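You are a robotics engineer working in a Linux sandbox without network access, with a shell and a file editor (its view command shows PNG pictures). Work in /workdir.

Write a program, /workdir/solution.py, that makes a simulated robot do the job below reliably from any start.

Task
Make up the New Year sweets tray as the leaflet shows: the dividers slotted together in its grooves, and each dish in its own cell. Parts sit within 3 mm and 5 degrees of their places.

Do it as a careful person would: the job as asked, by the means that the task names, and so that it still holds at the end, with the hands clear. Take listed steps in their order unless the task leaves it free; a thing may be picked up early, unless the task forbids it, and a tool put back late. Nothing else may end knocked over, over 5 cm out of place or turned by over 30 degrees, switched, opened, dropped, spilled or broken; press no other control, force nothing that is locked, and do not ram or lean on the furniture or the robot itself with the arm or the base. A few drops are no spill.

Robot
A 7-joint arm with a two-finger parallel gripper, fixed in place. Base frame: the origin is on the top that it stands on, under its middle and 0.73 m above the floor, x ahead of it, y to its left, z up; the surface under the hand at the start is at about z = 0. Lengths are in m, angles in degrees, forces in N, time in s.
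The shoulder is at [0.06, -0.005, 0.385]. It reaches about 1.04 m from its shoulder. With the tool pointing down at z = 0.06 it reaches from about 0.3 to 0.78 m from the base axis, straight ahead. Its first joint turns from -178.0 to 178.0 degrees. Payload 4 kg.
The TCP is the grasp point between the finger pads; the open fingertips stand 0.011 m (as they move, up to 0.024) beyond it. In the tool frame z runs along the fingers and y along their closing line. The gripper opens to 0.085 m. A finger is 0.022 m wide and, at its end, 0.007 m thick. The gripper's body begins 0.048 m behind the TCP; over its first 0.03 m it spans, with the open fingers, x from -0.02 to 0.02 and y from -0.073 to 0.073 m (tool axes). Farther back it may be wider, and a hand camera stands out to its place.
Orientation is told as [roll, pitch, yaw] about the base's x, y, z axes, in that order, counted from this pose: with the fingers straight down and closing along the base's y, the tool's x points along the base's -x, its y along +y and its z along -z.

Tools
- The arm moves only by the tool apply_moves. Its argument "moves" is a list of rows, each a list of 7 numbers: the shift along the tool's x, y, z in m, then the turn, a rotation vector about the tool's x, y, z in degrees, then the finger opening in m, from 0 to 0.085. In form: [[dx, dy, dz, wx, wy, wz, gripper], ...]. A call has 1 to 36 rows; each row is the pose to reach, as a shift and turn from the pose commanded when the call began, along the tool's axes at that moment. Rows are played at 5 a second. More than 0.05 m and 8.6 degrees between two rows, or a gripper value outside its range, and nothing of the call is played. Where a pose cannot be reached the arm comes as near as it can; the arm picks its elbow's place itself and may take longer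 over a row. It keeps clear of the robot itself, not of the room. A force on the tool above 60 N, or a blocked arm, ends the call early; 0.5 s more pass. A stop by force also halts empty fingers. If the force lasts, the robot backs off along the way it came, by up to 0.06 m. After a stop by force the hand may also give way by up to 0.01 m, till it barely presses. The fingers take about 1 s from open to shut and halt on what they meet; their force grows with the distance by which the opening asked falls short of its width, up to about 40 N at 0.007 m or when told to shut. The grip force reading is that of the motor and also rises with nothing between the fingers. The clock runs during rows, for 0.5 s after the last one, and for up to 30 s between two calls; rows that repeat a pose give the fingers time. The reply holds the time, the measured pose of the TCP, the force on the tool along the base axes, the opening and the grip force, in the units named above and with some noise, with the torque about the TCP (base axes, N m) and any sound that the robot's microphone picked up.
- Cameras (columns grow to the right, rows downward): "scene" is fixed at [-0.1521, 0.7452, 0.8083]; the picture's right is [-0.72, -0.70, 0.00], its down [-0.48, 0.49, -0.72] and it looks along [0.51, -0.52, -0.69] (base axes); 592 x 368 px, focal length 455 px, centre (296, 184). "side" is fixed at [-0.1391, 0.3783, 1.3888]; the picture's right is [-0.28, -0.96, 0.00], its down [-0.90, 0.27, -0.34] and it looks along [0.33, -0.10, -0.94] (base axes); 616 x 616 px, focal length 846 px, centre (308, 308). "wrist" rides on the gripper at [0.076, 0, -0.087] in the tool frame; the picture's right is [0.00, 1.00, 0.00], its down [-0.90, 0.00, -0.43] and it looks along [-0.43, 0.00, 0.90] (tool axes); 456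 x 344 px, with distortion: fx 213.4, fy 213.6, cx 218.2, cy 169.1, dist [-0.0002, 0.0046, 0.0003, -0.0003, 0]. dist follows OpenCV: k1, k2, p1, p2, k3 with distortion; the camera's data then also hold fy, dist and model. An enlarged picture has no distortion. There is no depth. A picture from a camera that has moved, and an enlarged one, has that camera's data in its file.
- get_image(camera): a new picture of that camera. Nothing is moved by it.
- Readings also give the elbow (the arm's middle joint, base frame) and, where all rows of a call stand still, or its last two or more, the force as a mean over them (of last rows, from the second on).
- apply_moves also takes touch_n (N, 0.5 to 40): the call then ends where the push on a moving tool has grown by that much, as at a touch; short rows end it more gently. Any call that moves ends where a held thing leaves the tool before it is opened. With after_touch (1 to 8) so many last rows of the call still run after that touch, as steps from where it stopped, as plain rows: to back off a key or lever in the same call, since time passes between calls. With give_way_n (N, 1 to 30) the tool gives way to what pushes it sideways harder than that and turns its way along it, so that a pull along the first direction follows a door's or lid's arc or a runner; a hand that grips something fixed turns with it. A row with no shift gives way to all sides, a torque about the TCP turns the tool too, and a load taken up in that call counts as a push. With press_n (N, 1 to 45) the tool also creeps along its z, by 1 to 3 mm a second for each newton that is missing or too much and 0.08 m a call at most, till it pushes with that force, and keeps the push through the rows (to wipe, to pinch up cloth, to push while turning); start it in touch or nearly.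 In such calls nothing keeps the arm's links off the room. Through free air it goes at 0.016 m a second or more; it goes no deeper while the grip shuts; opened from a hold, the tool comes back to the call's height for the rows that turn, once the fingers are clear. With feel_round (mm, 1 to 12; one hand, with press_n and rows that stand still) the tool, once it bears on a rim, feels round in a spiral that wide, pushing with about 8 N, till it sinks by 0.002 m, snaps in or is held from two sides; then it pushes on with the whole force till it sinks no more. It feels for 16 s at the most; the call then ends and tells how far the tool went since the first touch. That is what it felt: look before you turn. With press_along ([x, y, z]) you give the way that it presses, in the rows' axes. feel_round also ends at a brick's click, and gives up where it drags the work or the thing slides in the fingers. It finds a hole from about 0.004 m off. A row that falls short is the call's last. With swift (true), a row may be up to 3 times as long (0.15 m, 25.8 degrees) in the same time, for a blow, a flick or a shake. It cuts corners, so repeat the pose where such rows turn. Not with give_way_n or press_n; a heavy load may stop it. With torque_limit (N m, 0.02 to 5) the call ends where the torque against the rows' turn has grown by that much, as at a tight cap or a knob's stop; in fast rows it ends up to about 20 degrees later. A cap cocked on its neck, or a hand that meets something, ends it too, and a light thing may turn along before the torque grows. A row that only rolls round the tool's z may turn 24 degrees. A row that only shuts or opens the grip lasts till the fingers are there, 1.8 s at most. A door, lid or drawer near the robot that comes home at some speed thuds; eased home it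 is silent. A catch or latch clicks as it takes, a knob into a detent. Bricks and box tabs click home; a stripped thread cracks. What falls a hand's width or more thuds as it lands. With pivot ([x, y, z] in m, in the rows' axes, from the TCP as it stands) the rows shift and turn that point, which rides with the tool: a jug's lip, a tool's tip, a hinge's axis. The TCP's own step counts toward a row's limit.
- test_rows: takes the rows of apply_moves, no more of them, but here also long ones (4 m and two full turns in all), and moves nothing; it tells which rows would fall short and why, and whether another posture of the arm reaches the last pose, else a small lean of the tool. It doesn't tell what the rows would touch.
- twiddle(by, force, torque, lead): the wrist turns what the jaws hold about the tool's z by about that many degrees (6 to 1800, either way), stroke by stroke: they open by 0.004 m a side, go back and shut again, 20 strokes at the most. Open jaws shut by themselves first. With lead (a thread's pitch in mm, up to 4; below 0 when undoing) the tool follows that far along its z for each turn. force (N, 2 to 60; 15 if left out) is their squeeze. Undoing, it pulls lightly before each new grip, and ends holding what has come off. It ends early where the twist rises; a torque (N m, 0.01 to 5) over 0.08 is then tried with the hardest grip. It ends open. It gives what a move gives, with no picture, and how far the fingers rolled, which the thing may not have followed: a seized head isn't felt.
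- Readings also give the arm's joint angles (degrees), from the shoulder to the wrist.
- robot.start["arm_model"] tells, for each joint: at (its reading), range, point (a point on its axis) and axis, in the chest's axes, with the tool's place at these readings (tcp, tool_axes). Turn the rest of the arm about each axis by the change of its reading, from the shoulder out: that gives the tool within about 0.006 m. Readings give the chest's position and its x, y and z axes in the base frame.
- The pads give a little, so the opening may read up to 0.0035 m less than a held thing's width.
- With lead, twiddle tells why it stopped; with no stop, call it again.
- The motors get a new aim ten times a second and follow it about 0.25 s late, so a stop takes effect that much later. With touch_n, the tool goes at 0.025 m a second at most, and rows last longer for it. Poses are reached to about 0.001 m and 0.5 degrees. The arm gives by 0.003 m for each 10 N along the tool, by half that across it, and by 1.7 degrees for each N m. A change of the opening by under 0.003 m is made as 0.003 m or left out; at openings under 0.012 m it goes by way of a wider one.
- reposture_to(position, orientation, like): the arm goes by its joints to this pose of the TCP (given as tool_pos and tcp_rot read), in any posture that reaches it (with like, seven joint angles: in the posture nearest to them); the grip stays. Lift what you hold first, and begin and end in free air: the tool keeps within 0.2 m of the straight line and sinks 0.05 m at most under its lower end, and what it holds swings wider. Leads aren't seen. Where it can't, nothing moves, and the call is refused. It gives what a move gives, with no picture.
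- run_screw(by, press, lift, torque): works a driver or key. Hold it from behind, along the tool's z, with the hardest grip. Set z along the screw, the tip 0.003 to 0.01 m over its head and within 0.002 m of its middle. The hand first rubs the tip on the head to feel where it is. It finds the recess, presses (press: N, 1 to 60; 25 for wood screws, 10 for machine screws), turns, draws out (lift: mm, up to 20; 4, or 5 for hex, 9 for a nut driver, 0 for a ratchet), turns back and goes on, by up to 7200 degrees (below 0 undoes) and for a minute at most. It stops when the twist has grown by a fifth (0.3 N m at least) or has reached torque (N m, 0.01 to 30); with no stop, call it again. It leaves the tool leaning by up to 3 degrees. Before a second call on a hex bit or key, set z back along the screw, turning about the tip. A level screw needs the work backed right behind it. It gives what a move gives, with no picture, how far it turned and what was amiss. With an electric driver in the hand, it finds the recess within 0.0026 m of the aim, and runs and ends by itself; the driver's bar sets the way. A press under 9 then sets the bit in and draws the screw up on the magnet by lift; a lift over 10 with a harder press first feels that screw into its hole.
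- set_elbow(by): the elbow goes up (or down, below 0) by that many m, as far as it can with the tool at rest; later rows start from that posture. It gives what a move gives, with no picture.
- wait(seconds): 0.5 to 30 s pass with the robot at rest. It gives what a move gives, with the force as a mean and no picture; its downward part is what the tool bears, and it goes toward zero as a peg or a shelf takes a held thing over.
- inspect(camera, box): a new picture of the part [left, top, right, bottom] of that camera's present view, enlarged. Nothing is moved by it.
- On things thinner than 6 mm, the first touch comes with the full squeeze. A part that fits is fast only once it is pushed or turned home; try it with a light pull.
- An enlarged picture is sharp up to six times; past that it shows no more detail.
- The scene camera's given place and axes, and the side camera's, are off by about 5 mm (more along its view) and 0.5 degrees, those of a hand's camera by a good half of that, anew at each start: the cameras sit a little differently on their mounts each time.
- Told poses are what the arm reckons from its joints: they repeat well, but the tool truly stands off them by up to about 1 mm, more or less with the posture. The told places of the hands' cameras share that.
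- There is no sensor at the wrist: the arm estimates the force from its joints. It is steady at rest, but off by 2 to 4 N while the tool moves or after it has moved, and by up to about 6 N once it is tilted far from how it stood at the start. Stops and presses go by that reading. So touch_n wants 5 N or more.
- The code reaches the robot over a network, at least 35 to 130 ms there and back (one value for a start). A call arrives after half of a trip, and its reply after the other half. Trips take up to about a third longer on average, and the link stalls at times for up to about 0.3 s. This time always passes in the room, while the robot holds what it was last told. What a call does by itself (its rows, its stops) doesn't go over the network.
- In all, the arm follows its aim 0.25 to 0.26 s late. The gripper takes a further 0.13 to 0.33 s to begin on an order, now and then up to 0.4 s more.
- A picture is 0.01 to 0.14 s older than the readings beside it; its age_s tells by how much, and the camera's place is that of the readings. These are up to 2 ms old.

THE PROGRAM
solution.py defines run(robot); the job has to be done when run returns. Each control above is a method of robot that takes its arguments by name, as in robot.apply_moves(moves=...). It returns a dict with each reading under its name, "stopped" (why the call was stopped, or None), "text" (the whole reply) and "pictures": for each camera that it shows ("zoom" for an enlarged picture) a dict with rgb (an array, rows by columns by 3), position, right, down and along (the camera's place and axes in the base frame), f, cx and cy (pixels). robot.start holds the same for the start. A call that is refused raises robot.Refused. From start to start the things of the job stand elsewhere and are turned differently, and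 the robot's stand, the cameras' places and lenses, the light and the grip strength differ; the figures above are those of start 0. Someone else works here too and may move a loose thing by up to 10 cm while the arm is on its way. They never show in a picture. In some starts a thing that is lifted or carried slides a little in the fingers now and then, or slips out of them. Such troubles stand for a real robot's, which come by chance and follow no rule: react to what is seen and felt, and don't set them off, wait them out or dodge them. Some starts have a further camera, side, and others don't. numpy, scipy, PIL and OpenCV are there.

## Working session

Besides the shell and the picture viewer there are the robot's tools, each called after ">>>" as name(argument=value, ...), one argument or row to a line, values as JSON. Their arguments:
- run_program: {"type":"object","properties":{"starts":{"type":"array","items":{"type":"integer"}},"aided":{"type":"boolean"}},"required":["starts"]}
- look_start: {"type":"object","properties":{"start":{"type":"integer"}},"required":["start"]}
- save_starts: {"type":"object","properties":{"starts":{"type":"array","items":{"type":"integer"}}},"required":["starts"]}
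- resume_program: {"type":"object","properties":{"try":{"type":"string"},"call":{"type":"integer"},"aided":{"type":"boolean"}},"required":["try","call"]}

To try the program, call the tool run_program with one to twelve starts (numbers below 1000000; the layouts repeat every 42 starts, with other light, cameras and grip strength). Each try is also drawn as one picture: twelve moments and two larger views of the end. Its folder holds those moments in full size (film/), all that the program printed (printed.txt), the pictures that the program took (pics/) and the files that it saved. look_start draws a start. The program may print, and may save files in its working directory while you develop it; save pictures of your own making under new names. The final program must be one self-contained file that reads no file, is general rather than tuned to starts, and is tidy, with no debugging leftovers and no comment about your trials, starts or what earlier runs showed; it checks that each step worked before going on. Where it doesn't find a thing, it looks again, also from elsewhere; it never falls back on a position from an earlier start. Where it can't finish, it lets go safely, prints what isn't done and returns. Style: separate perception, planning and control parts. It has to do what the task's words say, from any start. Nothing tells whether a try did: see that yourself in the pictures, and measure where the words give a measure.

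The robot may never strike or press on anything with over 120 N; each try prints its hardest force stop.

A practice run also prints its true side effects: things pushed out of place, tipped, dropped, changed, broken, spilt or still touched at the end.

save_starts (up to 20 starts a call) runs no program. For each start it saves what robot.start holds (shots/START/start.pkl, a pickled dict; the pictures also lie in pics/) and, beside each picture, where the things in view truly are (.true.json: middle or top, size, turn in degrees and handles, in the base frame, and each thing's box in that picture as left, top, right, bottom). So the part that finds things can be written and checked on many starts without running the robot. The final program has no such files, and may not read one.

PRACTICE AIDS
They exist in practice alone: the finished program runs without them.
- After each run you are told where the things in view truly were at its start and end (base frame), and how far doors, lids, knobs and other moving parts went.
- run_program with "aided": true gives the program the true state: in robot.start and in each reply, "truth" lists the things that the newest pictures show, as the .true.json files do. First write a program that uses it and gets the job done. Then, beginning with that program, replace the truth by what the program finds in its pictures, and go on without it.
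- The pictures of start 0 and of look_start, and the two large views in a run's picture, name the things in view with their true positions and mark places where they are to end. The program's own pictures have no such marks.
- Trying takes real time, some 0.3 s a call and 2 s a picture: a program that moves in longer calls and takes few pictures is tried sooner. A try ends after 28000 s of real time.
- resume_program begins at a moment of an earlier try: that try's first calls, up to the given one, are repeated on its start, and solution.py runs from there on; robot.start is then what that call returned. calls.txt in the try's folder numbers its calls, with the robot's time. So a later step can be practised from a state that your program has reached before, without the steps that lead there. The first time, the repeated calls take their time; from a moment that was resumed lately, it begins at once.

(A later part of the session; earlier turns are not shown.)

```bash
cd /workdir && cat src/p2a_camera.py src/p2b_things.py
```

```text
# ----------------------------------------------------------------------------
# Perception: pictures, colours and outlines
# ----------------------------------------------------------------------------

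WOOD_CHROMA = np.array([0.08, -0.28])

# Hue (degrees), its tolerance, and the band of saturation, in the chroma plane of View.tones.
# A dish's glossy wall takes on some of the board's colour; its lip doesn't.
PAINTS = {
    "wood": (-74, 16, 0.17, 0.44),
    "red": (-4, 15, 0.40, 3.0),
    "orange": (-58, 12, 0.50, 3.0),
    "cream": (-79, 18, 0.13, 0.70),
    "pea": (-120, 20, 0.25, 3.0),
    "yellow": (-77, 13, 0.46, 3.0), "yellow lip": (-83, 16, 0.40, 3.0),
    "green": (-130, 34, 0.20, 3.0), "green lip": (-150, 26, 0.22, 3.0),
    "blue": (114, 30, 0.14, 3.0), "blue lip": (130, 28, 0.16, 3.0),
    "purple": (50, 25, 0.18, 3.0), "purple lip": (67, 20, 0.22, 3.0),
    "pink": (4, 28, 0.17, 0.50), "pink lip": (26, 28, 0.13, 0.55),
}
# Each dish, named by its colour, with the colour of its sweets.
SWEETS = {"yellow": "cream", "green": "white", "white": "red",
          "blue": "orange", "pink": "pea", "purple": "cream"}
# The chroma of each dish's filling as the leaflet prints it.
PRINTS = {"yellow": (0.13, -0.42), "green": (0.06, -0.02), "white": (0.87, -0.04),
          "blue": (0.50, -0.65), "pink": (-0.18, -0.54), "purple": (0.09, -0.30)}


def ramp(value, middle, width):
    """A soft step from 0 to 1."""
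    return np.clip(0.5 + (value - middle) / width, 0.0, 1.0)


def likeness(tones, colour):
    """How well tones match a named colour, from 0 to 1."""
    saturation, light = np.hypot(tones[..., 0], tones[..., 1]), tones[..., 2]
    if colour in ("white", "white lip"):
        return ramp(saturation, 0.17, -0.08) * ramp(light, -0.42, 0.25)
    if colour == "black":
        return ramp(saturation, 0.2, -0.1) * ramp(light, -0.3, -0.4)
    hue, tolerance, least, most = PAINTS[colour]
    off_hue = np.abs(wrapped(np.degrees(np.arctan2(tones[..., 1], tones[..., 0])) - hue))
    return (ramp(off_hue, tolerance, -0.6 * tolerance)
            * ramp(saturation, least, 0.04 + 0.2 * least) * ramp(saturation, most, -0.12))


def log_tones(rgb):
    """Two chroma values and a lightness for each colour; a tint of the light only shifts them."""
    logs = np.log(np.asarray(rgb, np.float32) + 8)
    return np.stack([logs[..., 0] - logs[..., 1], logs[..., 2] - logs[..., 1], logs.mean(axis=-1)], axis=-1)


def sample(image, pixels):
    """The image's values at places between its pixels."""
    if image.ndim == 3:
        return np.stack([sample(image[..., k], pixels) for k in range(image.shape[2])], axis=-1)
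    return ndimage.map_coordinates(image, [pixels[..., 1], pixels[..., 0]], order=1, mode="nearest")


@dataclass
class Calibration:
    """What a camera is off by: its mount (a shift and a turn in its own axes) and the tones of grey."""
    mount: np.ndarray = field(default_factory=lambda: np.zeros(6))
    grey: np.ndarray = field(default_factory=lambda: np.array([0.03, -0.03, 5.0]))


class View:
    """A picture with its camera. For the wrist camera, hand is the tool's pose and opening."""

    def __init__(self, picture, calibration, hand=None):
        self.rgb = picture["rgb"].astype(np.float32)
        self.calibration = calibration
        self.hand = hand
        self.size = np.array(self.rgb.shape[1::-1])
        self.focal = np.array([picture["f"], picture.get("fy", picture["f"])])
        self.centre = np.array([picture["cx"], picture["cy"]]) - 0.5
        self.told_place = np.array(picture["position"], float)
        left, _, right = np.linalg.svd(np.stack([picture[k] for k in ("right", "down", "along")], axis=1))
        self.told_axes = left @ right
        self.remount(calibration.mount)
        self.hidden = self._hand_mask()
        self.maps = {}

    def remount(self, mount):
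        self.place = self.told_place + self.told_axes @ mount[:3]
        self.axes = self.told_axes @ Rotation.from_rotvec(mount[3:]).as_matrix()

    def _hand_mask(self):
        mask = np.zeros(self.rgb.shape[:2], np.uint8)
        if self.hand:
            pose, opening = self.hand
            slack = 0.001 if self.calibration.mount.any() else 0.005
            for part in hand_parts(opening):
                corners = part.reshape(-1, 3)
                corners = corners + slack * np.sign(corners - corners.mean(axis=0))
                cv2.fillConvexPoly(mask, cv2.convexHull(self.project(pose.to_base(corners)).astype(np.int32)), 1)
        return mask > 0

    def project(self, points):
        local = (np.asarray(points) - self.place) @ self.axes
        return self.centre + self.focal * local[..., :2] / np.maximum(local[..., 2:], 1e-3)

    def rays(self, pixels):
        flat = (np.asarray(pixels) - self.centre) / self.focal
        return unit(np.concatenate([flat, np.ones_like(flat[..., :1])], axis=-1) @ self.axes.T)

    def pixel_size(self, points):
        return np.maximum((points - self.place) @ self.axes[:, 2], 1e-3) / self.focal[0]

    def shows(self, pixels):
        """Whether pixels lie in the picture and clear of the hand."""
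        index = np.clip(pixels, 0, self.size - 1).round().astype(int)
        inside = np.all((pixels >= 1) & (pixels <= self.size - 2), axis=-1)
        return inside & ~self.hidden[index[..., 1], index[..., 0]]

    def tones(self, rgb):
        return log_tones(rgb) - self.calibration.grey

    def colour_map(self, colour):
        if colour not in self.maps:
            tones = self.tones(cv2.GaussianBlur(self.rgb, (0, 0), 0.6))
            self.maps[colour] = likeness(tones, colour).astype(np.float32)
        return self.maps[colour]


@dataclass
class Contour:
    """Points on a line round a body, in its own frame, each with a point a little ahead; the body lies to the left.

    The line is the body's edge or, where it has a width, the middle of a narrow band on the body's top.
    """
    points: np.ndarray
    ahead: np.ndarray
    colour: str
    width: float = 0.0


class Outline:
    """Where one view shows a body's contour, looking across it by a span to either side."""

    def __init__(self, view, body, contour, span):
        points = body.to_base(contour.points)
        pixels, scale = view.project(points), view.pixel_size(points)
        along = unit(view.project(body.to_base(contour.ahead)) - pixels)
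        normals = np.stack([-along[:, 1], along[:, 0]], axis=1)
        pixel = float(np.median(scale))
        step = max(0.5, span / pixel / 30)
        if contour.width:
            brim = contour.points + contour.width / 2 * unit(np.cross(contour.ahead - contour.points, UP))
            side = np.maximum(np.abs(np.sum((view.project(body.to_base(brim)) - pixels) * normals, axis=1)), 1.0)
        else:
            side = np.full(len(points), max(1.6, 0.0009 / pixel, 2 * step))
        count = int(np.ceil((span / pixel + side.max()) / step))
        offsets = np.arange(-count, count + 1) * step
        lines = pixels[:, None] + offsets[:, None] * normals[:, None]
        spread = max(1.0, 0.0004 / pixel) * along[:, None]
        rgb = np.mean([sample(view.rgb, lines + k * spread) for k in (-1, 0, 1)], axis=0)
        clear = view.shows(lines).astype(float)

        def aside(values, way):
            places = np.indices(values.shape, dtype=float)
            places[1] += way * side[:, None] / step
            return ndimage.map_coordinates(values, places, order=1)

        slope = ndimage.gaussian_filter1d(rgb, max(1.0, 0.9 / step), axis=1, order=1) / step
        contrast, member = np.sqrt(np.linalg.norm(slope, axis=-1)), likeness(view.tones(rgb), contour.colour)
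        if contour.width:
            contrast = (aside(contrast, -1) + aside(contrast, 1)) / 2
        else:
            member = np.maximum(aside(member, -1) - 0.8 * aside(member, 1), 0)
        usable = aside(clear, -1) * aside(clear, 1) > 0.99
        shifts, scores = best_peaks(contrast, member * usable * (1 - 0.5 * (offsets / offsets[-1]) ** 2))
        found = usable[:, count] & (scores > 0.4)
        self.view, self.in_view = view, int(usable[:, count].sum())
        self.points, self.normals, self.scale = contour.points[found], normals[found], scale[found]
        self.edges = (pixels + (shifts - count)[:, None] * step * normals)[found]

    def misses(self, body):
        """How far, in m, each edge lies off the body's contour."""
        return np.sum((self.edges - self.view.project(body.to_base(self.points))) * self.normals, axis=1) * self.scale


def best_peaks(curves, weights):
    """For each curve, the place of its best peak between the samples, and that peak's weighted height."""
    before, after = np.roll(curves, 1, axis=1), np.roll(curves, -1, axis=1)
    scores = curves * weights * ((curves >= before) & (curves > after))
    best = np.arange(len(curves)), scores.argmax(axis=1)
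    fine = 0.5 * (after - before)[best] / np.maximum((2 * curves - before - after)[best], 1e-6)
    return best[1] + np.clip(fine, -1, 1), scores[best]


def outlines_of(views, body, contours_of, span):
    return [Outline(view, body, contour, span) for view in views for contour in contours_of(body, view)
            if len(contour.points)]


def fit_body(views, body, contours_of, freedom, spans, frame=np.eye(3)):
    """Fits a body to its outlines, searching less widely each time.

    freedom holds about how far it may be shifted (m) and turned (degrees) along the frame's axes.
    Gives the body and the share of its visible outline that the pictures bear out.
    """
    freedom = np.asarray(freedom, float)
    free = np.flatnonzero(freedom)

    def placed(values):
        change = np.zeros(6)
        change[free] = values * freedom[free]
        return body.moved(frame @ change[:3], turn(frame @ change[3:]))

    def misses(values):
        fitted = placed(values)
        return np.concatenate([outline.misses(fitted) for outline in outlines])

    def costs(values, noise):
        off = misses(values) / noise
        return np.append(np.sign(off) * np.sqrt(np.log1p(off ** 2)), 0.5 * values)

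    values = np.zeros(len(free))
    for span in spans:
        outlines = outlines_of(views, placed(values), contours_of, span)
        if sum(len(outline.points) for outline in outlines) < 8:
            return body, 0.0
        values = least_squares(costs, values, args=(span / 5,), max_nfev=15).x
    tolerance = max(0.0004, 0.7 * max(view.pixel_size(body.centre) for view in views))
    agreed = np.sum(np.abs(misses(values)) < tolerance)
    return placed(values), float(agreed / max(sum(outline.in_view for outline in outlines), 20))


def straight_edges(corners, counts, inset):
    """Points along the sides of a polygon, and points a little ahead of them."""
    points, ahead = [], []
    for start, end, count in zip(corners, np.roll(corners, -1, axis=0), counts):
        length = np.linalg.norm(end - start)
        margin = min(inset, 0.3 * length)
        distances = np.linspace(margin, length - margin, count)[:, None]
        points.append(start + distances * (end - start) / length)
        ahead.append(start + (distances + 0.001) * (end - start) / length)
    return np.concatenate(points), np.concatenate(ahead)


def facing_away(points, ahead, eye):
    """Those points of a top face's edges whose side faces are turned away from the eye."""
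    hidden = np.sum((eye - points) * np.cross(unit(ahead - points), UP), axis=1) < -0.004
    return points[hidden], ahead[hidden]


def top_corners(size):
    return np.array([[1, -1, 1], [1, 1, 1], [-1, 1, 1], [-1, -1, 1]]) * np.asarray(size) / 2


def silhouette(points, eye, count):
    """Evenly spread points on the outline of a convex body as seen from the eye, and points ahead."""
    sight = turn(turn_between(UP, unit(points.mean(axis=0) - eye)))
    local = (points - eye) @ sight
    flat = local[:, :2] / local[:, 2:]
    ring = cv2.convexHull(flat.astype(np.float32), clockwise=True, returnPoints=False)[:, 0]
    ring = np.append(ring, ring[0])
    length = np.append(0, np.cumsum(np.linalg.norm(np.diff(flat[ring], axis=0), axis=1)))
    stations = (np.arange(count) + 0.5) / count * length[-1]
    return [np.stack([np.interp(at, length, points[ring, k]) for k in range(3)], axis=1)
            for at in (stations, stations + 0.1 / count * length[-1])]


# ----------------------------------------------------------------------------
# Perception: the things of the job
# ----------------------------------------------------------------------------

class Plan:
    """The table within the arm's reach, seen from above on a grid."""

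    STEP = 0.004
    GRID = np.stack(np.meshgrid(np.arange(0.0, 0.72, STEP), np.arange(-0.6, 1.0, STEP), indexing="ij"), axis=-1)

    @classmethod
    def points(cls, height):
        return np.dstack([cls.GRID, np.full(cls.GRID.shape[:2], height)])

    @classmethod
    def near(cls, point, distance):
        return np.linalg.norm(cls.GRID - point[:2], axis=-1) < distance

    @classmethod
    def paint(cls, views, colour, height, shift=0.0):
        """The colour's likeness at this height, mostly from the views that look down most steeply."""
        points = cls.points(height) + (shift, shift, 0)
        total, weights = np.zeros((2,) + points.shape[:2], np.float32)
        for view in views:
            pixels = view.project(points)
            weight = view.shows(pixels) * unit(view.place - points)[..., 2] ** 12
            total += weight * sample(view.colour_map(colour), pixels)
            weights += weight
        return total / np.maximum(weights, 1e-12)

    @classmethod
    def mean_over(cls, values, size, yaw, hole=(0.0, 0.0)):
        """The mean of the values over a turned rectangle, less a hole, about each place."""
        reach = int(np.hypot(*size) / 2 / cls.STEP) + 2
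        offsets = np.stack(np.meshgrid(*[np.arange(-reach, reach + 1) * cls.STEP] * 2, indexing="ij"), axis=-1)
        own = np.abs(offsets @ turn(UP * yaw)[:2, :2])
        outer, inner = (ramp(own, np.array(s) / 2, -cls.STEP).prod(axis=-1) * any(s) for s in (size, hole))
        kernel = (outer - inner).astype(np.float32)
        return cv2.filter2D(values, -1, kernel / kernel.sum(), borderType=cv2.BORDER_CONSTANT)

    @classmethod
    def best(cls, score_at, yaws):
        """The highest score over all places and these yaws, with its place and yaw."""
        found = []
        for yaw in yaws:
            score = score_at(yaw)
            index = np.unravel_index(score.argmax(), score.shape)
            found.append((float(score[index]), cls.GRID[index], float(yaw)))
        return max(found, key=lambda item: item[0])


def spot_tray(view):
    """The tray, roughly: a red floor in a dark frame."""
    red, black = (Plan.paint([view], colour, TRAY_RIM) for colour in ("red", "black"))
    inner = TRAY_SIZE - 2 * TRAY_WALL

    def score_at(yaw):
        return (Plan.mean_over(red, inner, yaw) - Plan.mean_over(red, TRAY_SIZE + 0.03, yaw, TRAY_SIZE)
                + 0.5 * Plan.mean_over(black, TRAY_SIZE, yaw, inner))

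    score, place, yaw = Plan.best(score_at, np.arange(-90, 90, 5))
    if score < 0.6:
        return None
    height = TRAY_RIM - BOARD_TOP
    return Body.standing(level(place, TRAY_RIM - height / 2), yaw, np.append(TRAY_SIZE, height))


def tray_contours(tray, view):
    """The outer edges of the rim that stand out against the board."""
    rim = straight_edges(top_corners(tray.size), (40, 28, 40, 28), 0.006)
    return [Contour(*facing_away(*rim, tray.to_own(view.place)), "black")]


def fit_tray(views, tray, spans=(0.004, 0.002)):
    return fit_body(views, tray, tray_contours, (spans[0], spans[0], 0, 0, 0, 2), spans)


def balance_colours(views, tray, calibration):
    """Takes the tones of grey from the wood round the tray."""
    ring = tray.to_base(straight_edges(top_corners(tray.size + 0.06), (40,) * 4, 0.0)[0])
    ring[:, 2] = BOARD_TOP
    tones = np.concatenate([log_tones(sample(view.rgb, view.project(ring)[view.shows(view.project(ring))]))
                            for view in views])
    calibration.grey = np.median(tones, axis=0) - np.append(WOOD_CHROMA, -0.1)


def calibrate(views, tray, calibration):
    """Finds the wrist camera's mount together with the tray, from views of it from several sides."""
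    spread = np.array([0.003] * 3 + [0.005] * 3 + [0.02, 0.02, 3.0])

    def placed(values):
        change = values * spread
        for view in views:
            view.remount(change[:6])
        return tray.moved(np.append(change[6:8], 0), turn(UP * change[8]))

    def misses(values):
        fitted = placed(values)
        return np.concatenate([outline.misses(fitted) for outline in outlines])

    values = np.zeros(9)
    for span in (0.014, 0.006, 0.003, 0.002):
        outlines = outlines_of(views, placed(values), tray_contours, span)
        values = least_squares(lambda v: np.append(misses(v) / (span / 8), 2 * v), values, loss="soft_l1").x
    if np.sum(np.abs(misses(values)) < 0.0007) < 0.6 * max(sum(o.in_view for o in outlines), 200):
        return None
    calibration.mount = values[:6] * spread[:6]
    return placed(values)


def find_board(views, tray):
    """The board: pale wood on the dark table."""
    wood = Plan.paint(views, "wood", BOARD_TOP)

    def score_at(yaw):
        return (Plan.mean_over(wood, BOARD_SIZE, yaw, BOARD_SIZE - 0.05)
                - Plan.mean_over(wood, BOARD_SIZE + 0.05, yaw, BOARD_SIZE))

    score, place, yaw = Plan.best(score_at, tray.yaw + np.arange(-90, 90, 3))
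    if score < 0.35:
        return None
    board = Body.standing(level(place, BOARD_TOP / 2), yaw, np.append(BOARD_SIZE, BOARD_TOP))
    contour = Contour(*straight_edges(top_corners(board.size), (60, 30, 60, 30), 0.01), "wood")
    return fit_body(views, board, lambda *_: [contour], (0.01, 0.01, 0, 0, 0, 2), (0.012, 0.006))[0]


def divider_findings(views, length, free):
    """Standing dividers of this length that the views may show where the plan is free, as (certainty, divider)."""
    top = BOARD_TOP + RACK_FLOOR + DIVIDER_HEIGHT
    red = np.max([Plan.paint(views, "red", top - 0.003, shift) for shift in (-0.0015, 0, 0.0015)], axis=0)
    red = (red * free).astype(np.float32)

    def score_at(yaw):
        middle = Plan.mean_over(red, (0.6 * length, 0.008), yaw)
        ends = Plan.mean_over(red, (length, 0.008), yaw, (0.6 * length, 0.008))
        return (np.minimum(middle, ends) - Plan.mean_over(red, (length + 0.04, 0.008), yaw, (length, 0.008))
                - Plan.mean_over(red, (length, 0.07), yaw, (length, 0.045)))

    for _ in range(3):
        score, place, yaw = Plan.best(score_at, np.arange(-90, 90, 3))
        guess = Body.standing(level(place, top - DIVIDER_HEIGHT / 2), yaw, (length, DIVIDER_THICKNESS, DIVIDER_HEIGHT))
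        red[guess.box_distance(Plan.points(guess.centre[2])) < 0.02] = 0
        divider, share = fit_body(views, guess, divider_contours, (0.005, 0.005, 0, 0, 0, 3), (0.008, 0.004))
        yield score * share, divider


def spot_dividers(views, lengths, free):
    """For each length, the likeliest divider where the plan is free; None where there is none."""
    findings = {length: sorted(divider_findings(views, length, free), key=lambda finding: -finding[0])
                for length in set(lengths)}
    found = []
    for length in lengths:
        found.append(next((divider for certainty, divider in findings[length] if certainty > 0.1
                           and all(other.box_distance(divider.centre) > 0.01 for other in found if other)), None))
    return found


def rack_under(divider):
    """The two blocks that a divider stands in."""
    offset, *size = RACK_BLOCKS[divider.size[0]]
    return [Body.standing(level(divider.to_base((side * offset, 0, 0)), BOARD_TOP + RACK_HEIGHT / 2), divider.yaw,
                          (*size, RACK_HEIGHT)) for side in (-1, 1)]


def divider_contours(divider, view):
    """The top of a divider as a band, and those of its ends that stand out against the ground."""
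    length, width, height = divider.size
    middle = np.linspace((0.005 - length / 2, 0, height / 2), (length / 2 - 0.005, 0, height / 2), 80)
    ends = straight_edges(top_corners(divider.size - (DIVIDER_CHAMFER, 0, 0)), (6, 0, 6, 0), 0.002)
    return [Contour(middle, middle + (0.001, 0, 0), "red", width),
            Contour(*facing_away(*ends, divider.to_own(view.place)), "red")]


def fit_divider(views, divider):
    """A standing divider as close views show it, set square in its rack where it all but is so; else None."""
    divider, share = fit_body(views, divider, divider_contours, (0.006, 0.006, 0.003, 0, 3, 3),
                              (0.008, 0.003, 0.0015), divider.axes)
    racked = BOARD_TOP + RACK_FLOOR + DIVIDER_HEIGHT / 2
    if divider.tilt < 2 and abs(divider.centre[2] - racked) < 0.0025:
        divider = Body.standing(level(divider.centre, racked), divider.yaw, divider.size)
    return divider if share > 0.6 else None


def find_leaflet(view):
    """The leaflet, placed by the black frame of its drawing of the tray from above."""
    green = cv2.GaussianBlur(view.rgb[..., 1], (0, 0), 0.7)
    paper = cv2.dilate(green, np.ones((9, 9), np.uint8))
    rise = np.sin(np.radians(LEAFLET_SLOPE))
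    heights = rise * (LEAFLET_SIZE[0] / 2 + PANEL_PLACE[0] + PANEL_SIZE[0] / 2 * np.array([-1, -1, 1, 1]))
    for darkness in (0.5, 0.4, 0.6, 0.3):
        for outline in cv2.findContours((green < darkness * paper).astype(np.uint8),
                                        cv2.RETR_LIST, cv2.CHAIN_APPROX_SIMPLE)[0]:
            corners = cv2.approxPolyDP(outline, 0.02 * cv2.arcLength(outline, True), True)[:, 0]
            if len(corners) != 4:
                continue
            for first in range(4):
                rays = view.rays(np.roll(corners, first, axis=0))
                points = view.place + rays * ((heights - view.place[2]) / np.minimum(rays[:, 2], -0.01))[:, None]
                sides = np.roll(points, -1, axis=0) - points
                if (np.abs(np.linalg.norm(sides, axis=1) / np.tile(PANEL_SIZE[::-1], 2) - 1).max() < 0.1
                        and np.abs(unit(sides[0] - sides[2]) @ unit(sides[1] - sides[3])) < 0.1
                        and abs(angle_between(sides[1] - sides[3], UP) + LEAFLET_SLOPE - 90) < 12):
                    across = bearing(sides[0] - sides[2]) + 90
                    axes = turn(UP * wrapped(across, bearing(sides[1]), 180)) @ turn([0, -LEAFLET_SLOPE, 0])
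                    return Body(points.mean(axis=0) - axes @ PANEL_PLACE, axes, LEAFLET_SIZE)
    return None


def read_leaflet(view, leaflet):
    """The colour of the dish that the leaflet shows in each of CELLS, or None where it is unclear."""
    def tones_at(points):
        return log_tones(sample(view.rgb, view.project(leaflet.to_base(PANEL_PLACE + points))).mean(axis=-2))

    border = straight_edges(top_corners(np.append(PANEL_SIZE + 0.009, 0)), (10,) * 4, 0.0)[0]
    disc = np.concatenate([circle(radius, 0, 24) for radius in (0.004, 0.008, 0.011)])
    drawn = tones_at(CELLS[:, None] * PANEL_SIZE[1] / TRAY_SIZE[1] + disc) - tones_at(border)
    costs = np.linalg.norm(drawn[:, None, :2] - np.array(list(PRINTS.values())), axis=-1)
    cells, dishes = linear_sum_assignment(costs ** 2)
    return [list(PRINTS)[k] for k in dishes] if costs[cells, dishes].max() < 0.4 else None
```

```bash
cd /workdir && cat src/p2c_dishes.py src/p2d_fallen.py
```

```text
DISH_HULL = np.concatenate([circle(radius, height) for radius, height in DISH_PROFILE])


def dish_contours(colour, dish, view):
    """A dish's lip where the view shows it well; else its silhouette, which the glossy wall makes less sure."""
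    eye = dish.to_own(view.place)
    slant = angle_between(unit(eye - UP * DISH_HEIGHT / 2), UP)
    if max(slant, dish.tilt) < 60 and view.pixel_size(dish.centre) < 0.4 * DISH_WALL:
        lip = circle(DISH_RADIUS - DISH_WALL / 2, DISH_HEIGHT / 2, 72)
        return [Contour(lip, lip @ turn(-UP), colour + " lip", DISH_WALL)]
    return [Contour(*silhouette(DISH_HULL, eye, 72), colour)]


def dish_patches():
    """Points on a dish with their normals and areas, and which of them are sweets."""
    top = DISH_HEIGHT / 2
    rings = [(DISH_RADIUS, height, 10, 0, 0.0025) for height in (-0.012, 0.002, 0.016)]
    rings += [(DISH_RADIUS - 0.001, top, 16, 1, 0.0006), (0.015, -top, 6, -1, 0.0018),
              (0.007, top - 0.004, 4, 1, 0.0005), (0.016, top - 0.004, 8, 1, 0.001)]
    points, normals, areas = [], [], []
    for radius, height, count, facing, area in rings:
        ring = circle(radius, height, count) @ turn(UP * height * 1000)
        points.append(ring)
        normals.append(np.tile(UP * facing, (count, 1)) if facing else unit(ring * [1, 1, 0]))
        areas.append(np.full(count, area / count))
    points = np.concatenate(points)
    return points, np.concatenate(normals), np.concatenate(areas), np.arange(len(points)) >= len(points) - 12


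def dish_scores(views, colour, centres, up):
    """How well the views show a dish's colours, and not beyond it, at each of these places."""
    own, normals, areas, sweets = dish_patches()
    axes = dish_at(np.zeros(3), up).axes
    points = centres[:, None] + own @ axes.T
    total, seen = np.zeros((2, len(centres)))
    for view in views:
        paint, pixels = view.colour_map(colour), view.project(points)
        facing = np.sum(unit(view.place - points) * (normals @ axes.T), axis=-1)
        weight = areas * np.maximum(facing - 0.15, 0) * view.shows(pixels)
        match = sample(paint, pixels)
        filling = sample(view.colour_map(SWEETS[colour]), pixels[:, sweets])
        match[:, sweets] = np.maximum(0.7 * filling, 0.3 * match[:, sweets])
        around = sample(paint, view.project(centres[:, None] + circle(0.045, 0, 12) @ view.axes.T)).mean(axis=1)
        total += np.sum(weight * (match - around[:, None]), axis=1)
        seen += weight.sum(axis=1)
    return total / np.maximum(seen, 0.0012)


def dish_stances():
    """The ways that a dish may rest: where its mouth faces, and its middle's height over the support."""
    stances = [(UP, DISH_HEIGHT / 2), (-UP, DISH_HEIGHT / 2)]
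    stances += [(turn(20 * heading(angle)) @ UP, DISH_HEIGHT / 2) for angle in range(0, 360, 60)]
    return stances + [(heading(angle), DISH_RADIUS) for angle in range(0, 360, 30)]


def dish_candidates(views, colour, allowed, count):
    """The places on the plan where a dish's colours stand out most."""
    wall, sweets = (Plan.paint(views, name, 0.045) for name in (colour, SWEETS[colour]))
    wall = Plan.mean_over(wall, (0.07, 0.07), 0) - Plan.mean_over(wall, (0.12, 0.12), 0, (0.1, 0.1))
    score = np.maximum(wall, 0) * (0.4 + Plan.mean_over(sweets, (0.035, 0.035), 0)) * allowed
    peaks = np.argwhere((score == ndimage.maximum_filter(score, 11)) & (score > 0.01))
    return [Plan.GRID[tuple(index)] for index in sorted(peaks, key=lambda index: -score[tuple(index)])[:count]]


def fit_dish(views, dish, colour, spans=(0.008, 0.004, 0.002, 0.0012)):
    return fit_body(views, dish, partial(dish_contours, colour), (0.01, 0.01, 0.008, 20, 20, 0), spans, dish.axes)


def settled(views, dish, colour, support):
    """A fitted dish, set square on the ground where it all but stands or lies on it."""
    ground = float(support(dish.centre[:2]))
    if dish.tilt < 9 and abs(dish.centre[2] - ground - DISH_HEIGHT / 2) < 0.006:
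        dish, spin = dish_at(level(dish.centre, ground + DISH_HEIGHT / 2)), 0
    elif abs(dish.tilt - 90) < 9 and abs(dish.centre[2] - ground - DISH_RADIUS) < 0.006:
        dish, spin = dish_at(level(dish.centre, ground + DISH_RADIUS), level(dish.up, 0)), 5
    else:
        return dish
    return fit_body(views, dish, partial(dish_contours, colour), (0.004, 0.004, 0, 0, 0, spin), (0.003, 0.0015))[0]


def dish_findings(views, colour, allowed, support):
    """Dishes of this colour that the views may show where the plan allows, as (certainty, dish)."""
    offsets = np.array(list(itertools.product(np.arange(-0.02, 0.021, 0.004), repeat=2)))
    for place in dish_candidates(views, colour, allowed, 3):
        places, guesses = place + offsets, []
        for up, height in dish_stances():
            centres = np.column_stack([places, support(places) + height])
            scores = dish_scores(views, colour, centres, up)
            guesses.append((scores.max(), dish_at(centres[scores.argmax()], up)))
        for score, guess in guesses[:1] + sorted(guesses[1:], key=lambda guess: -guess[0])[:2]:
            if score > 0.1:
                dish, share = fit_dish(views, guess, colour)
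                yield share * dish_scores(views, colour, dish.centre[None], dish.up)[0], dish


def spot_dishes(views, allowed, support):
    """The dishes that the views show, by colour; allowed tells for each colour where on the plan to look."""
    findings = [(certainty, colour, dish) for colour in allowed
                for certainty, dish in dish_findings(views, colour, allowed[colour], support) if certainty > 0.1]
    dishes = {}
    for _, colour, dish in sorted(findings, key=lambda finding: -finding[0]):
        if colour not in dishes and all(gap(dish.centre, other.centre) > 0.04 for other in dishes.values()):
            dishes[colour] = dish
    return {colour: settled(views, dish, colour, support) for colour, dish in dishes.items()}


class EdgeView:
    """The edges of red things in a view, less those of known boxes.

    An edge is a complex number: its size goes up to 1, and its angle is twice that of the edge's normal.
    """

    def __init__(self, view, known):
        self.view = view
        logs = cv2.GaussianBlur(np.log(view.rgb + 20), (0, 0), 0.7)
        down, right = np.gradient(logs, axis=(0, 1))
        edges = np.sum((right + 1j * down) ** 2, axis=-1)
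        edges /= ndimage.maximum_filter(np.abs(edges), 5) + 0.04 ** 2
        wanted = cv2.dilate(view.colour_map("red"), np.ones((5, 5), np.uint8)) * ~view.hidden
        for box in known:
            pixels = view.project(box.corners()).round().astype(int)
            for first, second in itertools.combinations(range(8), 2):
                if first ^ second in (1, 2, 4):
                    cv2.line(wanted, pixels[first], pixels[second], 0.3, 2)
        self.edges = np.pad((edges * wanted)[1:-1, 1:-1], 1)

    def support(self, points, directions):
        """How well the view bears out edges through these points along these directions."""
        pixels = self.view.project(points)
        along = (self.view.project(points + 0.001 * directions) - pixels) @ (1, 1j)
        return np.maximum(-np.real(sample(self.edges, pixels) * np.exp(-2j * np.angle(along))), 0)

    def sight_planes(self, count):
        """The normals of the planes through the camera and the strongest straight lines."""
        rows, columns = np.nonzero(np.abs(self.edges) > 0.3)
        pixels, edges = np.column_stack([columns, rows]) - self.view.centre, self.edges[rows, columns]
        angles, reach = np.radians(np.arange(0, 180, 0.5)), int(self.view.size.sum() + self.view.centre.sum())
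        normals = np.column_stack([np.cos(angles), np.sin(angles)])
        votes = np.array([np.bincount((pixels @ normal + reach).round().astype(int),
                                      np.maximum(np.real(edges * np.exp(-2j * angle)), 0) ** 3, 2 * reach)
                          for angle, normal in zip(angles, normals)])
        votes *= votes == ndimage.maximum_filter(votes, (9, 5))
        best, offsets = np.unravel_index(np.argsort(-votes, axis=None)[:count], votes.shape)
        return unit(np.column_stack([normals[best] * self.view.focal, reach - offsets]) @ self.view.axes.T)


def long_edges(edge_views, length, middle, count):
    """The likeliest straight edges of this length near a point, as their middles and directions."""
    centres, directions = [], []
    for (one, planes), (other, others) in itertools.combinations(
            [(seen.view.place, seen.sight_planes(20)) for seen in edge_views], 2):
        for first, second in itertools.product(planes, others):
            direction = unit(np.cross(first, second))
            if abs(first @ second) < 0.985 and abs(direction[2]) < 0.6:
                directions.append(direction)
                centres.append(np.linalg.solve([first, second, direction],
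                                               [first @ one, second @ other, direction @ middle]))
    directions = np.reshape(directions, (-1, 1, 3))
    points = np.reshape(centres, (-1, 1, 3)) + np.arange(-0.25, 0.25, 0.004)[:, None] * directions
    support = sum(seen.support(points, directions) for seen in edge_views) * (np.abs(points[..., 2] - 0.05) < 0.055)
    scores = ndimage.uniform_filter1d(support, int(length / 0.004), axis=1, mode="constant")
    return [(points[k, scores[k].argmax()], directions[k, 0]) for k in np.argsort(-scores.max(axis=1))[:count]]


def divider_scores(edge_views, size, centres, axes):
    """How well the views bear out a divider's edges and colour in each of these poses."""
    signs = list(itertools.product((-1, 1), repeat=2))
    own = np.array([(x, y, z) for y, z in signs for x in np.linspace(-0.93, 0.93, 12)]
                   + [(x, y, z) for x, y in signs for z in np.linspace(-0.7, 0.7, 4)])
    bounds = np.trunc(own)  # the two faces that meet at each point
    points = centres[:, None] + np.einsum("nij,mj->nmi", axes, own * size / 2)
    inside = centres[:, None] + np.einsum("nij,mj->nmi", axes, own[:24] * size / 2 * (1, 0, 0.6))
    directions = np.einsum("nij,mj->nmi", axes, 1 - np.abs(bounds))
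    total = 0.0
    for seen in edge_views:
        eyes = np.einsum("nij,ni->nj", axes, seen.view.place - centres)
        facing = np.any(eyes[:, None] * bounds > size / 2, axis=-1)
        red = sample(seen.view.colour_map("red"), seen.view.project(inside)).mean(axis=1)
        total += np.sum(seen.support(points, directions) * facing, axis=1) / facing.sum(axis=1) * (0.3 + 0.7 * red)
    return total / len(edge_views)


def refine_divider(edge_views, divider, spread=1.0):
    """Climbs to the pose that the views bear out best by trying poses round it. Gives its score and the divider."""
    spread = spread * np.array([0.01, 0.0015, 0.0015, 8.0, 1.0, 1.0])
    noise = np.random.default_rng(0)
    for narrowing in np.geomspace(1, 0.15, 12):
        changes = noise.normal(size=(120, 6)) * spread * narrowing * (noise.random((120, 6)) < 0.6)
        centres, axes = divider.to_base(changes[:, :3]), divider.axes @ turn(changes[:, 3:])
        scores = divider_scores(edge_views, divider.size, centres, axes)
        change = changes[np.argsort(-scores)[:4]].mean(axis=0)
        divider = Body(divider.to_base(change[:3]), divider.axes @ turn(change[3:]), divider.size)
    return scores.max(), divider


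def right_way_up(views, divider):
    """The divider with its z axis toward the edge that belongs on top, as its notches tell."""
    stations, side = ((-CELL_PITCH / 2, CELL_PITCH / 2), 1) if divider.size[0] == LONG else ((0.0,), -1)
    evidence = 0.0
    for view, way in itertools.product(views, (-1, 1)):
        face = np.sign(divider.to_own(view.place)[1]) * DIVIDER_THICKNESS / 2
        strips = [[[(station + shift, face, way * height) for height in (0.005, 0.008, 0.011)]
                   for shift in np.arange(-0.009, 0.0091, 0.001)] for station in stations]
        tones = np.log(sample(view.rgb, view.project(divider.to_base(strips))) + 20).mean(axis=2)
        bends = np.linalg.norm(tones[:, 6:-6] - (tones[:, :-12] + tones[:, 12:]) / 2, axis=-1).max(axis=1)
        evidence += way * bends.min() * unit(divider.to_own(view.place))[1] ** 2
    return divider if evidence * side > 0 else divider.rolled(180)


def squared(views, divider):
    """A found divider the right way round, and set square where it all but stands or lies flat."""
    lean = wrapped(divider.roll, period=180)
    if abs(lean) < 30:
        divider = divider.rolled(lean - divider.roll)
        return divider.rolled(-lean, DIVIDER_HEIGHT / 2) if abs(lean) < 14 else divider
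    divider = right_way_up(views, divider)
    slope = wrapped(divider.roll, period=90)
    return divider.rolled(-slope) if abs(slope) < 10 else divider


def spot_fallen_divider(views, length, middle, known):
    """A divider in any pose near a point and clear of the known boxes; None where the views show none."""
    edge_views = [EdgeView(view, known) for view in views]
    size = np.array([length, DIVIDER_THICKNESS, DIVIDER_HEIGHT])
    guesses = []
    for centre, direction in long_edges(edge_views, length, middle, 30):
        across = unit(np.cross(UP, direction))
        rolls = turn(np.outer(np.arange(0, 360, 10), direction))
        axes = np.tile(rolls @ np.column_stack([direction, across, np.cross(direction, across)]), (2, 1, 1))
        corners = np.repeat([(0, -1, 1), (0, 1, 1)], len(rolls), axis=0) * size / 2
        centres = centre - np.einsum("nij,nj->ni", axes, corners)
        scores = divider_scores(edge_views, size, centres, axes)
        guesses.append((scores.max(), Body(centres[scores.argmax()], axes[scores.argmax()], size)))

    def is_clear(divider):
        spine = divider.to_base(np.linspace(-size / 2, size / 2, 20) * (1, 0, 0))
        return all(np.mean(box.box_distance(spine) < 0) < 0.25 for box in known)

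    guesses = [guess for _, guess in sorted(guesses, key=lambda guess: -guess[0]) if is_clear(guess)]
    findings = [refine_divider(edge_views, guess) for guess in guesses[:8]]
    score, divider = max(findings, key=lambda finding: finding[0] * is_clear(finding[1]), default=(0, None))
    SCORES.append(score)
    return squared(views, divider) if score > 0.2 else None
```

```bash
cd /workdir && cat src/p3_planning.py
```

```text
# ----------------------------------------------------------------------------
# Planning
# ----------------------------------------------------------------------------

DISH_OPENING, CELL_OPENING = 0.070, 0.060
APPROACH = 0.035  # the last stretch to a grasp runs along the fingers
ROBOT_BASE = Body.standing((0.0, 0.07, 0.05), 0, (0.28, 0.38, 0.12))


@dataclass
class Scene:
    """Where everything is believed to be. Dividers go by their number, dishes by their colour."""
    tray: Body = None
    board: Body = None
    leaflet: Body = None
    berths: dict = field(default_factory=dict)  # how each divider stood in its rack
    things: dict = field(default_factory=dict)
    placed: set = field(default_factory=set)  # the parts that were last seen in their places
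    arrangement: list = None  # the dishes' colours, in the order of CELLS

    @property
    def racks(self):
        return [block for berth in self.berths.values() for block in rack_under(berth)]

    def slot(self, number, near_yaw=0.0):
        """The place of a divider in the tray; number 0 is the long one."""
        offset, yaw = ((0, 90), (0.5, 0), (-0.5, 0))[number]
        centre = level(self.tray.to_base((0, offset * CELL_PITCH, 0)), TRAY_RIM - DIVIDER_HEIGHT / 2)
        return Body.standing(centre, wrapped(self.tray.yaw + yaw, near_yaw, 180),
                             (DIVIDER_LENGTHS[number], DIVIDER_THICKNESS, DIVIDER_HEIGHT))

    def cell(self, colour):
        """The place of a dish in the tray."""
        centre = self.tray.to_base(CELLS[self.arrangement.index(colour)])
        return dish_at(level(centre, TRAY_FLOOR + DISH_HEIGHT / 2)).moved(0, self.tray.axes)

    def offset(self, name):
        """How far a dish's axis is off its place at the worst; for a divider, its ends, across and in height."""
        thing = self.things[name]
        place, axis = (self.cell(name), UP) if name in SWEETS else (self.slot(name, thing.yaw), np.array([1, 0, 0]))
        ends = np.outer((-0.5, 0.5), place.size * axis)
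        return float(np.linalg.norm((place.to_own(thing.to_base(ends)) - ends) * (1 - 0.7 * axis), axis=1).max())

    def move_tray(self, tray):
        """Takes note of where the tray now stands, with all that is in it."""
        for name in self.placed:
            self.things[name] = self.things[name].carried(self.tray, tray)
        self.tray = tray

    def support(self, places):
        """The height of the ground at these places on the plan."""
        points = np.insert(places, 2, BOARD_TOP / 2, axis=-1)
        in_tray = self.tray.box_distance(points + UP * BOARD_TOP) < 0
        return np.select([in_tray, self.board.box_distance(points) < 0], [TRAY_FLOOR, BOARD_TOP], 0.0)

    def workspace(self):
        """Where on the plan a loose thing may be."""
        points = Plan.points(BOARD_TOP / 2)
        behind = np.abs(self.leaflet.to_own(points)[..., 1]) < LEAFLET_SIZE[1] / 2 + 0.02
        behind &= self.leaflet.to_own(points)[..., 2] < 0
        return (self.board.box_distance(points) < 0.14) & (ROBOT_BASE.box_distance(points) > 0) & ~behind

    def fixtures(self):
        """Boxes for all that stays put."""
        def part(body, offset, size, top):
            return Body.standing(level(body.to_base((*offset, 0)), top / 2), body.yaw, (*size, top))

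        edge = (TRAY_SIZE - TRAY_WALL) / 2
        boxes = [ROBOT_BASE, self.leaflet, self.board, *self.racks, part(self.tray, (0, 0), TRAY_SIZE, TRAY_FLOOR),
                 part(self.board, (BOARD_SIZE[0] / 2 - 0.004, 0), (0.01, BOARD_SIZE[1]), BOARD_LIP)]
        for side in (-1, 1):
            boxes.append(part(self.tray, (side * edge[0], 0), (TRAY_WALL, TRAY_SIZE[1]), TRAY_RIM))
            boxes.append(part(self.tray, (0, side * edge[1]), (TRAY_SIZE[0], TRAY_WALL), TRAY_RIM))
        return boxes

    def distances(self, points, without=None):
        """How far each point is from the table and from all but one thing; exact up to 0.1 m."""
        middle = points.reshape(-1, 3).mean(axis=0)
        spread = np.linalg.norm(points - middle, axis=-1).max()
        measures = [box.box_distance for box in self.fixtures()]
        measures += [thing.cylinder_distance if name in SWEETS else thing.box_distance
                     for name, thing in self.things.items() if name != without]
        return np.min([points[..., 2]] + [measure(points) for measure in measures
                                          if measure(middle) < spread + 0.1], axis=0)

    def clearances(self, poses, opening, without=None):
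        """The least gap between the hand and anything else, for each pose."""
        points, radii = hand_spheres(opening)
        return (self.distances(np.array([pose.to_base(points) for pose in poses]), without) - radii).min(axis=1)


@lru_cache
def hand_spheres(opening):
    """Points along the edges of the gripper, and spheres for its camera and the wrist."""
    shares = np.array(list(itertools.product((0, 0.1, 0.25, 0.4, 0.6, 0.8, 1), (0, 1), (0, 0.5, 1))))
    points = [ndimage.map_coordinates(part[..., k], shares.T, order=1)
              for part in hand_parts(opening) for k in range(3)]
    points = np.array(points).reshape(-1, 3, len(shares)).transpose(0, 2, 1).reshape(-1, 3)
    spheres = [(*(CAMERA_PLACE - (0, 0, 0.008)), 0.034)] + [(0, 0, z, 0.05) for z in np.arange(-0.11, -0.35, -0.04)]
    spheres = np.vstack([np.insert(points, 3, 0, axis=1), spheres])
    return spheres[:, :3], spheres[:, 3]


def upper_arm(pose):
    """The way from the shoulder to the elbow, with the elbow as high as it goes."""
    distance, direction = np.linalg.norm(pose.reach), unit(pose.reach)
    along = min((UPPER_ARM ** 2 - FOREARM ** 2 + distance ** 2) / (2 * distance), UPPER_ARM)
    return along * direction + np.sqrt(UPPER_ARM ** 2 - along ** 2) * unit(UP - direction[2] * direction)


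def within_reach(pose):
    """Whether the arm takes this pose with its elbow up, its wrist not bent back, and some room left in its joints."""
    if not NEAREST_WRIST <= np.linalg.norm(pose.reach) <= FARTHEST_WRIST or abs(pose.twist) > 160:
        return False
    forearm = unit(pose.reach - upper_arm(pose))
    inward = np.cross(unit(np.cross(UP, pose.reach)), forearm)
    return angle_between(forearm, pose.axes[:, 2]) < 110 and pose.axes[:, 2] @ inward > -0.17


def leaned_into_reach(pose, pivot=None):
    """The pose, leaned about a point toward or away from the robot as far as the arm's reach asks for."""
    pivot = pose.place if pivot is None else pivot
    for _ in range(30):
        distance = np.linalg.norm(pose.reach)
        way = int(distance > FARTHEST_WRIST - 0.001) - int(distance < NEAREST_WRIST + 0.001)
        if not way:
            break
        leaned = Pose(pose.place, pose.yaw, pose.lean + 2 * way * unit(np.cross(pivot - SHOULDER, UP)))
        pose = leaned.at(pivot - leaned.axes @ pose.to_own(pivot))
    return pose


def viewpoint(target, distance, twist=0.0):
    """A pose that points at the target from above, with the TCP at this distance."""
    return leaned_into_reach(Pose(target + UP * distance, bearing(target - SHOULDER) + MID_TWIST + twist), target)


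def opposite_viewpoints(scene, target, distance):
    """Two poses that put the camera on opposite sides of the target, slantwise to the tray's grid."""
    twist = wrapped(scene.tray.yaw + 45 - bearing(target - SHOULDER) - MID_TWIST, 90, 90)
    return [viewpoint(target, distance, twist), viewpoint(target, distance, twist - 180)]


def route(scene, start, end, cargo=()):
    """Poses that lead from start to end over everything; cargo holds a held thing's corners in the tool frame."""
    points, radii = hand_spheres(DISH_OPENING)
    points, radii = np.vstack([points, *cargo]), np.append(radii, np.zeros(len(cargo)))
    top = max([TRAY_RIM] + [thing.centre[2] + DISH_RADIUS for thing in scene.things.values()])
    count = int(max(gap(start.place, end.place) / 0.08, start.swing_to(end) / 30)) + 1
    poses = []
    for share in np.linspace(0, 1, count + 1):
        pose = start.toward(end, share)
        pose = pose.at_height(max(pose.place[2], top + 0.012 - np.min(points @ pose.axes[2] - radii)))
        while scene.leaflet and np.min(scene.leaflet.box_distance(pose.to_base(points)) - radii) < 0.012:
            pose = pose.shifted(0.01 * scene.leaflet.up)
        poses.append(leaned_into_reach(pose))
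    return poses + [end]


def divider_grasp(scene, number):
    """The grasp on a standing divider by its faces, and the finger opening for it; None where there is no room.

    A short one is taken off its middle, so that the fingers miss the long one at the crossing.
    """
    divider, options = scene.things[number], []
    target = scene.slot(number)
    for half_turns, opening in itertools.product((0, 1), (0.03, 0.018)):
        pose = Pose.from_axes(divider.centre, turn(UP * (divider.yaw + 180 * half_turns)) @ TOOL_DOWN)
        pose = pose.shifted((0.017 if number else 0.0) * pose.axes[:, 0] + UP * (DIVIDER_HEIGHT / 2 + 0.006))
        room = scene.clearances([pose], opening, without=number)[0]
        if within_reach(pose) and room > 0:
            cost = abs(pose.twist) / 200 + abs(wrapped(pose.yaw - target.yaw, period=180)) / 400
            options.append((cost - min(room, 0.006) * 200 - opening, pose, opening))
    return min(options, key=lambda option: option[0])[1:] if options else None


def finger_places(divider, slants):
    """Ways to put the fingers on a divider, best first: how far along it, at what slant, and which way round."""
    stations = sorted(np.linspace(-1, 1, 13) * (divider.size[0] / 2 - 0.007), key=abs)
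    return [(station, turn(UP * 180 * half_turns) @ turn((0, slant, 0)) @ TOOL_DOWN)
            for slant, station, half_turns in itertools.product(slants, stations, (0, 1))]


def face_grasps(divider):
    """Grasps on the faces of a divider in any pose, best first, as (pose, opening, the divider once it is held).

    One that lies is scooped up: the lower finger carries its top edge along till it is square to the fingers.
    """
    roll, side = abs(divider.roll), np.sign(divider.roll)
    for lean in [roll] * (roll < 55) + [lean for lean in (50, 55, 45, 35, 25) if 0 < roll - lean <= 45]:
        held, sweep = divider.rolled(side * (lean - roll), DIVIDER_HEIGHT / 2), 0.0
        if lean < roll:
            sweep = (divider.centre[2] - held.centre[2] + 0.002) * 2 / np.sin(np.radians(lean))
            held = held.moved(sweep * side * held.axes[:, 1])
        for (station, axes), spare in itertools.product(finger_places(divider, (0, 15, -15)), (0.014, 0.007)):
            opening = round(2 * sweep + DIVIDER_THICKNESS + spare, 3)
            tips = held.to_base((station, 0, DIVIDER_HEIGHT / 2 - 0.016))
            pose = Pose.from_axes(tips, held.axes @ axes).backed(fingertip(opening))
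            yield pose, opening, held.moved((fingertip(DIVIDER_THICKNESS) - fingertip(opening)) * pose.axes[:, 2])


def edge_grasps(divider):
    """Grasps on the long edges of a lying divider, with the fingertips halfway down them, as face_grasps gives."""
    for askew in (0, 9, -9):
        flat = divider.rolled(askew - 90 * np.sign(divider.roll))
        for (station, axes), spare in itertools.product(finger_places(divider, (0, 10, -10)), (0.012, 0.007)):
            opening = DIVIDER_HEIGHT + spare
            pose = Pose.from_axes(divider.to_base((station, 0, 0)), flat.axes @ axes).backed(fingertip(opening))
            if pose.tilt < 45:
                yield pose, opening, divider.rolled(askew)


def first_sound(scene, number, grasps):
    """The first of these grasps on a divider that is in reach with room to spare; else the first with any room."""
    tight = None
    for pose, opening, held in grasps:
        way_in = [pose.backed(distance) for distance in (0, 0.012, APPROACH)]
        if opening <= FULL_OPENING and abs(pose.twist) < 135 and all(map(within_reach, way_in)):
            room = scene.clearances(way_in, opening, without=number).min()
            if room > 0.002:
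                return pose, opening, held
            tight = tight or (room > 0 and (pose, opening, held))
    return tight or None


def ledge_for(scene, number, held, holding):
    """The pose that lays a divider, held by its edges, across the tray, where a finger gets under it."""
    sides = (0,) if number == 0 else (CELL_PITCH / 2, -CELL_PITCH / 2)
    for across, outward, half_turns in itertools.product((0, -0.06, 0.06), sides, (0, 1)):
        centre = level(scene.tray.to_base((outward, across, 0)), TRAY_RIM + DIVIDER_THICKNESS / 2)
        lying = Body.standing(centre, scene.tray.yaw + 180 * half_turns, held.size).rolled(90 * np.sign(held.roll))
        pose = tool_for(held, holding, lying, twist=0.0)
        if (within_reach(pose) and scene.clearances([pose.backed(0.004)], DIVIDER_HEIGHT + 0.01)[0] > 0
                and first_sound(scene, number, itertools.islice(face_grasps(lying), 20))):
            return pose
    return None


def drag_for(scene, number):
    """Where the shut fingertips press on a divider that can't be taken, and the shift that drags it into the open."""
    divider = scene.things[number]
    edges = divider.to_base(np.array(list(itertools.product(np.linspace(-1, 1, 25), (-1, 1), (-1, 1))))
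                            * divider.size / 2)
    snug = min(scene.distances(edges, without=number).min(), 0) - 0.002
    for distance, angle in itertools.product((0.018, 0.035, 0.055, 0.08), (90, -90, 0, 180)):
        shift = distance * heading(divider.yaw + angle)
        path = edges + np.linspace(0, 1, 8)[:, None, None] * shift
        grasps = itertools.chain(edge_grasps(divider.moved(shift)), face_grasps(divider.moved(shift)))
        if scene.distances(path, without=number).min() < snug or not first_sound(scene, number, grasps):
            continue
        for share, yaw in itertools.product((0, -0.2, 0.2, -0.4, 0.4), range(0, 360, 90)):
            for height in sorted((0, -0.008, 0.008), key=lambda height: -height * divider.up @ (shift + UP * 0.1)):
                spot = divider.to_base((share * divider.size[0], 0, height))
                top = spot[2] + abs(divider.up[2]) * (DIVIDER_HEIGHT / 2 - abs(height)) + DIVIDER_THICKNESS / 2
                pose = Pose.from_axes(level(spot, top + fingertip(0)), turn(UP * (divider.yaw + yaw)) @ TOOL_DOWN)
                ends = [pose, pose.shifted(shift)]
                if all(map(within_reach, ends)) and scene.clearances(ends, 0.0, without=number).min() > 0.002:
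                    return pose, shift
    return None


def tool_for(held, holding, goal, twist=None):
    """The pose that brings a held thing to its goal, when the tool now stands at holding."""
    axes = goal.axes @ held.axes.T @ holding.axes
    return Pose.from_axes(goal.centre - axes @ holding.to_own(held.centre), axes,
                          holding.twist if twist is None else twist)


def misfit(divider, slot):
    """How far the worse end of a divider lies off its slot, seen from above."""
    feet = np.array([[-1, 0, -1], [1, 0, -1]]) * divider.size / 2
    return float(np.abs(slot.to_own(divider.to_base(feet)) - feet)[:, :2].max())


def dish_opening(scene, dish):
    """How wide the fingers stand round a dish: there is little room in a cell."""
    return CELL_OPENING if scene.tray.box_distance(dish.centre) < 0 else DISH_OPENING


def dish_grasps(scene, colour, dish, slant, most_tilt):
    """The cheapest sound grasps across a dish with the fingers at this slant to its axis, as (cost, pose)."""
    share = np.clip((abs(slant) - 15) / 75, 0, 1)
    pinch = dish.to_base(UP * (DISH_HEIGHT / 2 - 0.008) * (1 - share))
    poses = []
    for roll in range(0, 360, 15):
        axes = turn(dish.up * roll) @ dish.axes @ turn((0, slant, 0)) @ TOOL_DOWN
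        if angle_between(axes[:, 2], -UP) <= most_tilt and abs(axes[2, 1]) < 0.4:
            pose = Pose.from_axes(pinch, axes).backed(fingertip(2 * DISH_RADIUS) - 0.008 - 0.002 * share)
            if all(within_reach(p) for p in (pose, pose.backed(APPROACH), pose.shifted(UP * 0.05))):
                poses.append(pose)
    if not poses:
        return []
    rooms = scene.clearances(poses, dish_opening(scene, dish), without=colour)
    grasps = [(pose.tilt / 10 + (pose.twist / 150) ** 4 + 2 * abs(pose.axes[2, 1])
               + 2 * max(1 - room / 0.008, 0), pose) for pose, room in zip(poses, rooms) if room > 0]
    return sorted(grasps, key=lambda grasp: grasp[0])[:2]


def free_places(scene, colour):
    """A few places on the board, apart from each other, with the most room and the easiest reach."""
    points = Plan.points(BOARD_TOP + RACK_HEIGHT)[::3, ::3].reshape(-1, 3)
    points = points[np.all(np.abs(scene.board.to_own(points)[:, :2]) < BOARD_SIZE / 2 - 0.045, axis=1)]
    others = [scene.tray, *scene.racks, *(thing for name, thing in scene.things.items() if name != colour)]
    room = np.min([other.box_distance(points) for other in others], axis=0)
    radius = np.linalg.norm((points - SHOULDER)[:, :2], axis=1)
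    way = np.linalg.norm(points - scene.things[colour].centre, axis=1)
    order = np.argsort(0.2 * np.abs(radius - 0.43) + 0.05 * way - np.minimum(room, 0.09))
    places = []
    for point in points[order][room[order] > 0.045]:
        if len(places) < 3 and all(gap(point, place) > 0.08 for place in places):
            places.append(point)
    return places


def dish_moves(scene, colour):
    """Ways to take a dish toward its cell, best first, as (grasp, release, goal).

    It goes straight into its cell if it can; else it is stood on the board; else it is laid where it can be stood up.
    """
    dish = scene.things[colour]
    small, large = (0, -5, 5, -10, 10), [sign * angle for angle in range(15, 150, 10) for sign in (-1, 1)]
    grasps = {slant: dish_grasps(scene, colour, dish, slant, 65) for slant in (*small, *large)}
    places = free_places(scene, colour)
    stages = [([scene.cell(colour)], small, 12),
              ([dish_at(level(place, BOARD_TOP + DISH_HEIGHT / 2)) for place in places], grasps, 65),
              ([dish_at(level(place, BOARD_TOP + DISH_RADIUS), heading(bearing(place - SHOULDER) + side))
                for place in places for side in (-70, 70) if dish.tilt > 45], grasps, 65)]
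    for goals, slants, most_tilt in stages:
        moves = [(cost + other_cost + 0.2 * rank + grasp.swing_to(release) / 720, grasp, release, goal)
                 for slant in slants if grasps[slant]
                 for rank, goal in enumerate(goals)
                 for other_cost, release in dish_grasps(scene, colour, goal, slant, most_tilt)
                 for cost, grasp in grasps[slant]]
        for move in sorted(moves, key=lambda move: move[0])[:4]:
            yield move[1:]
```

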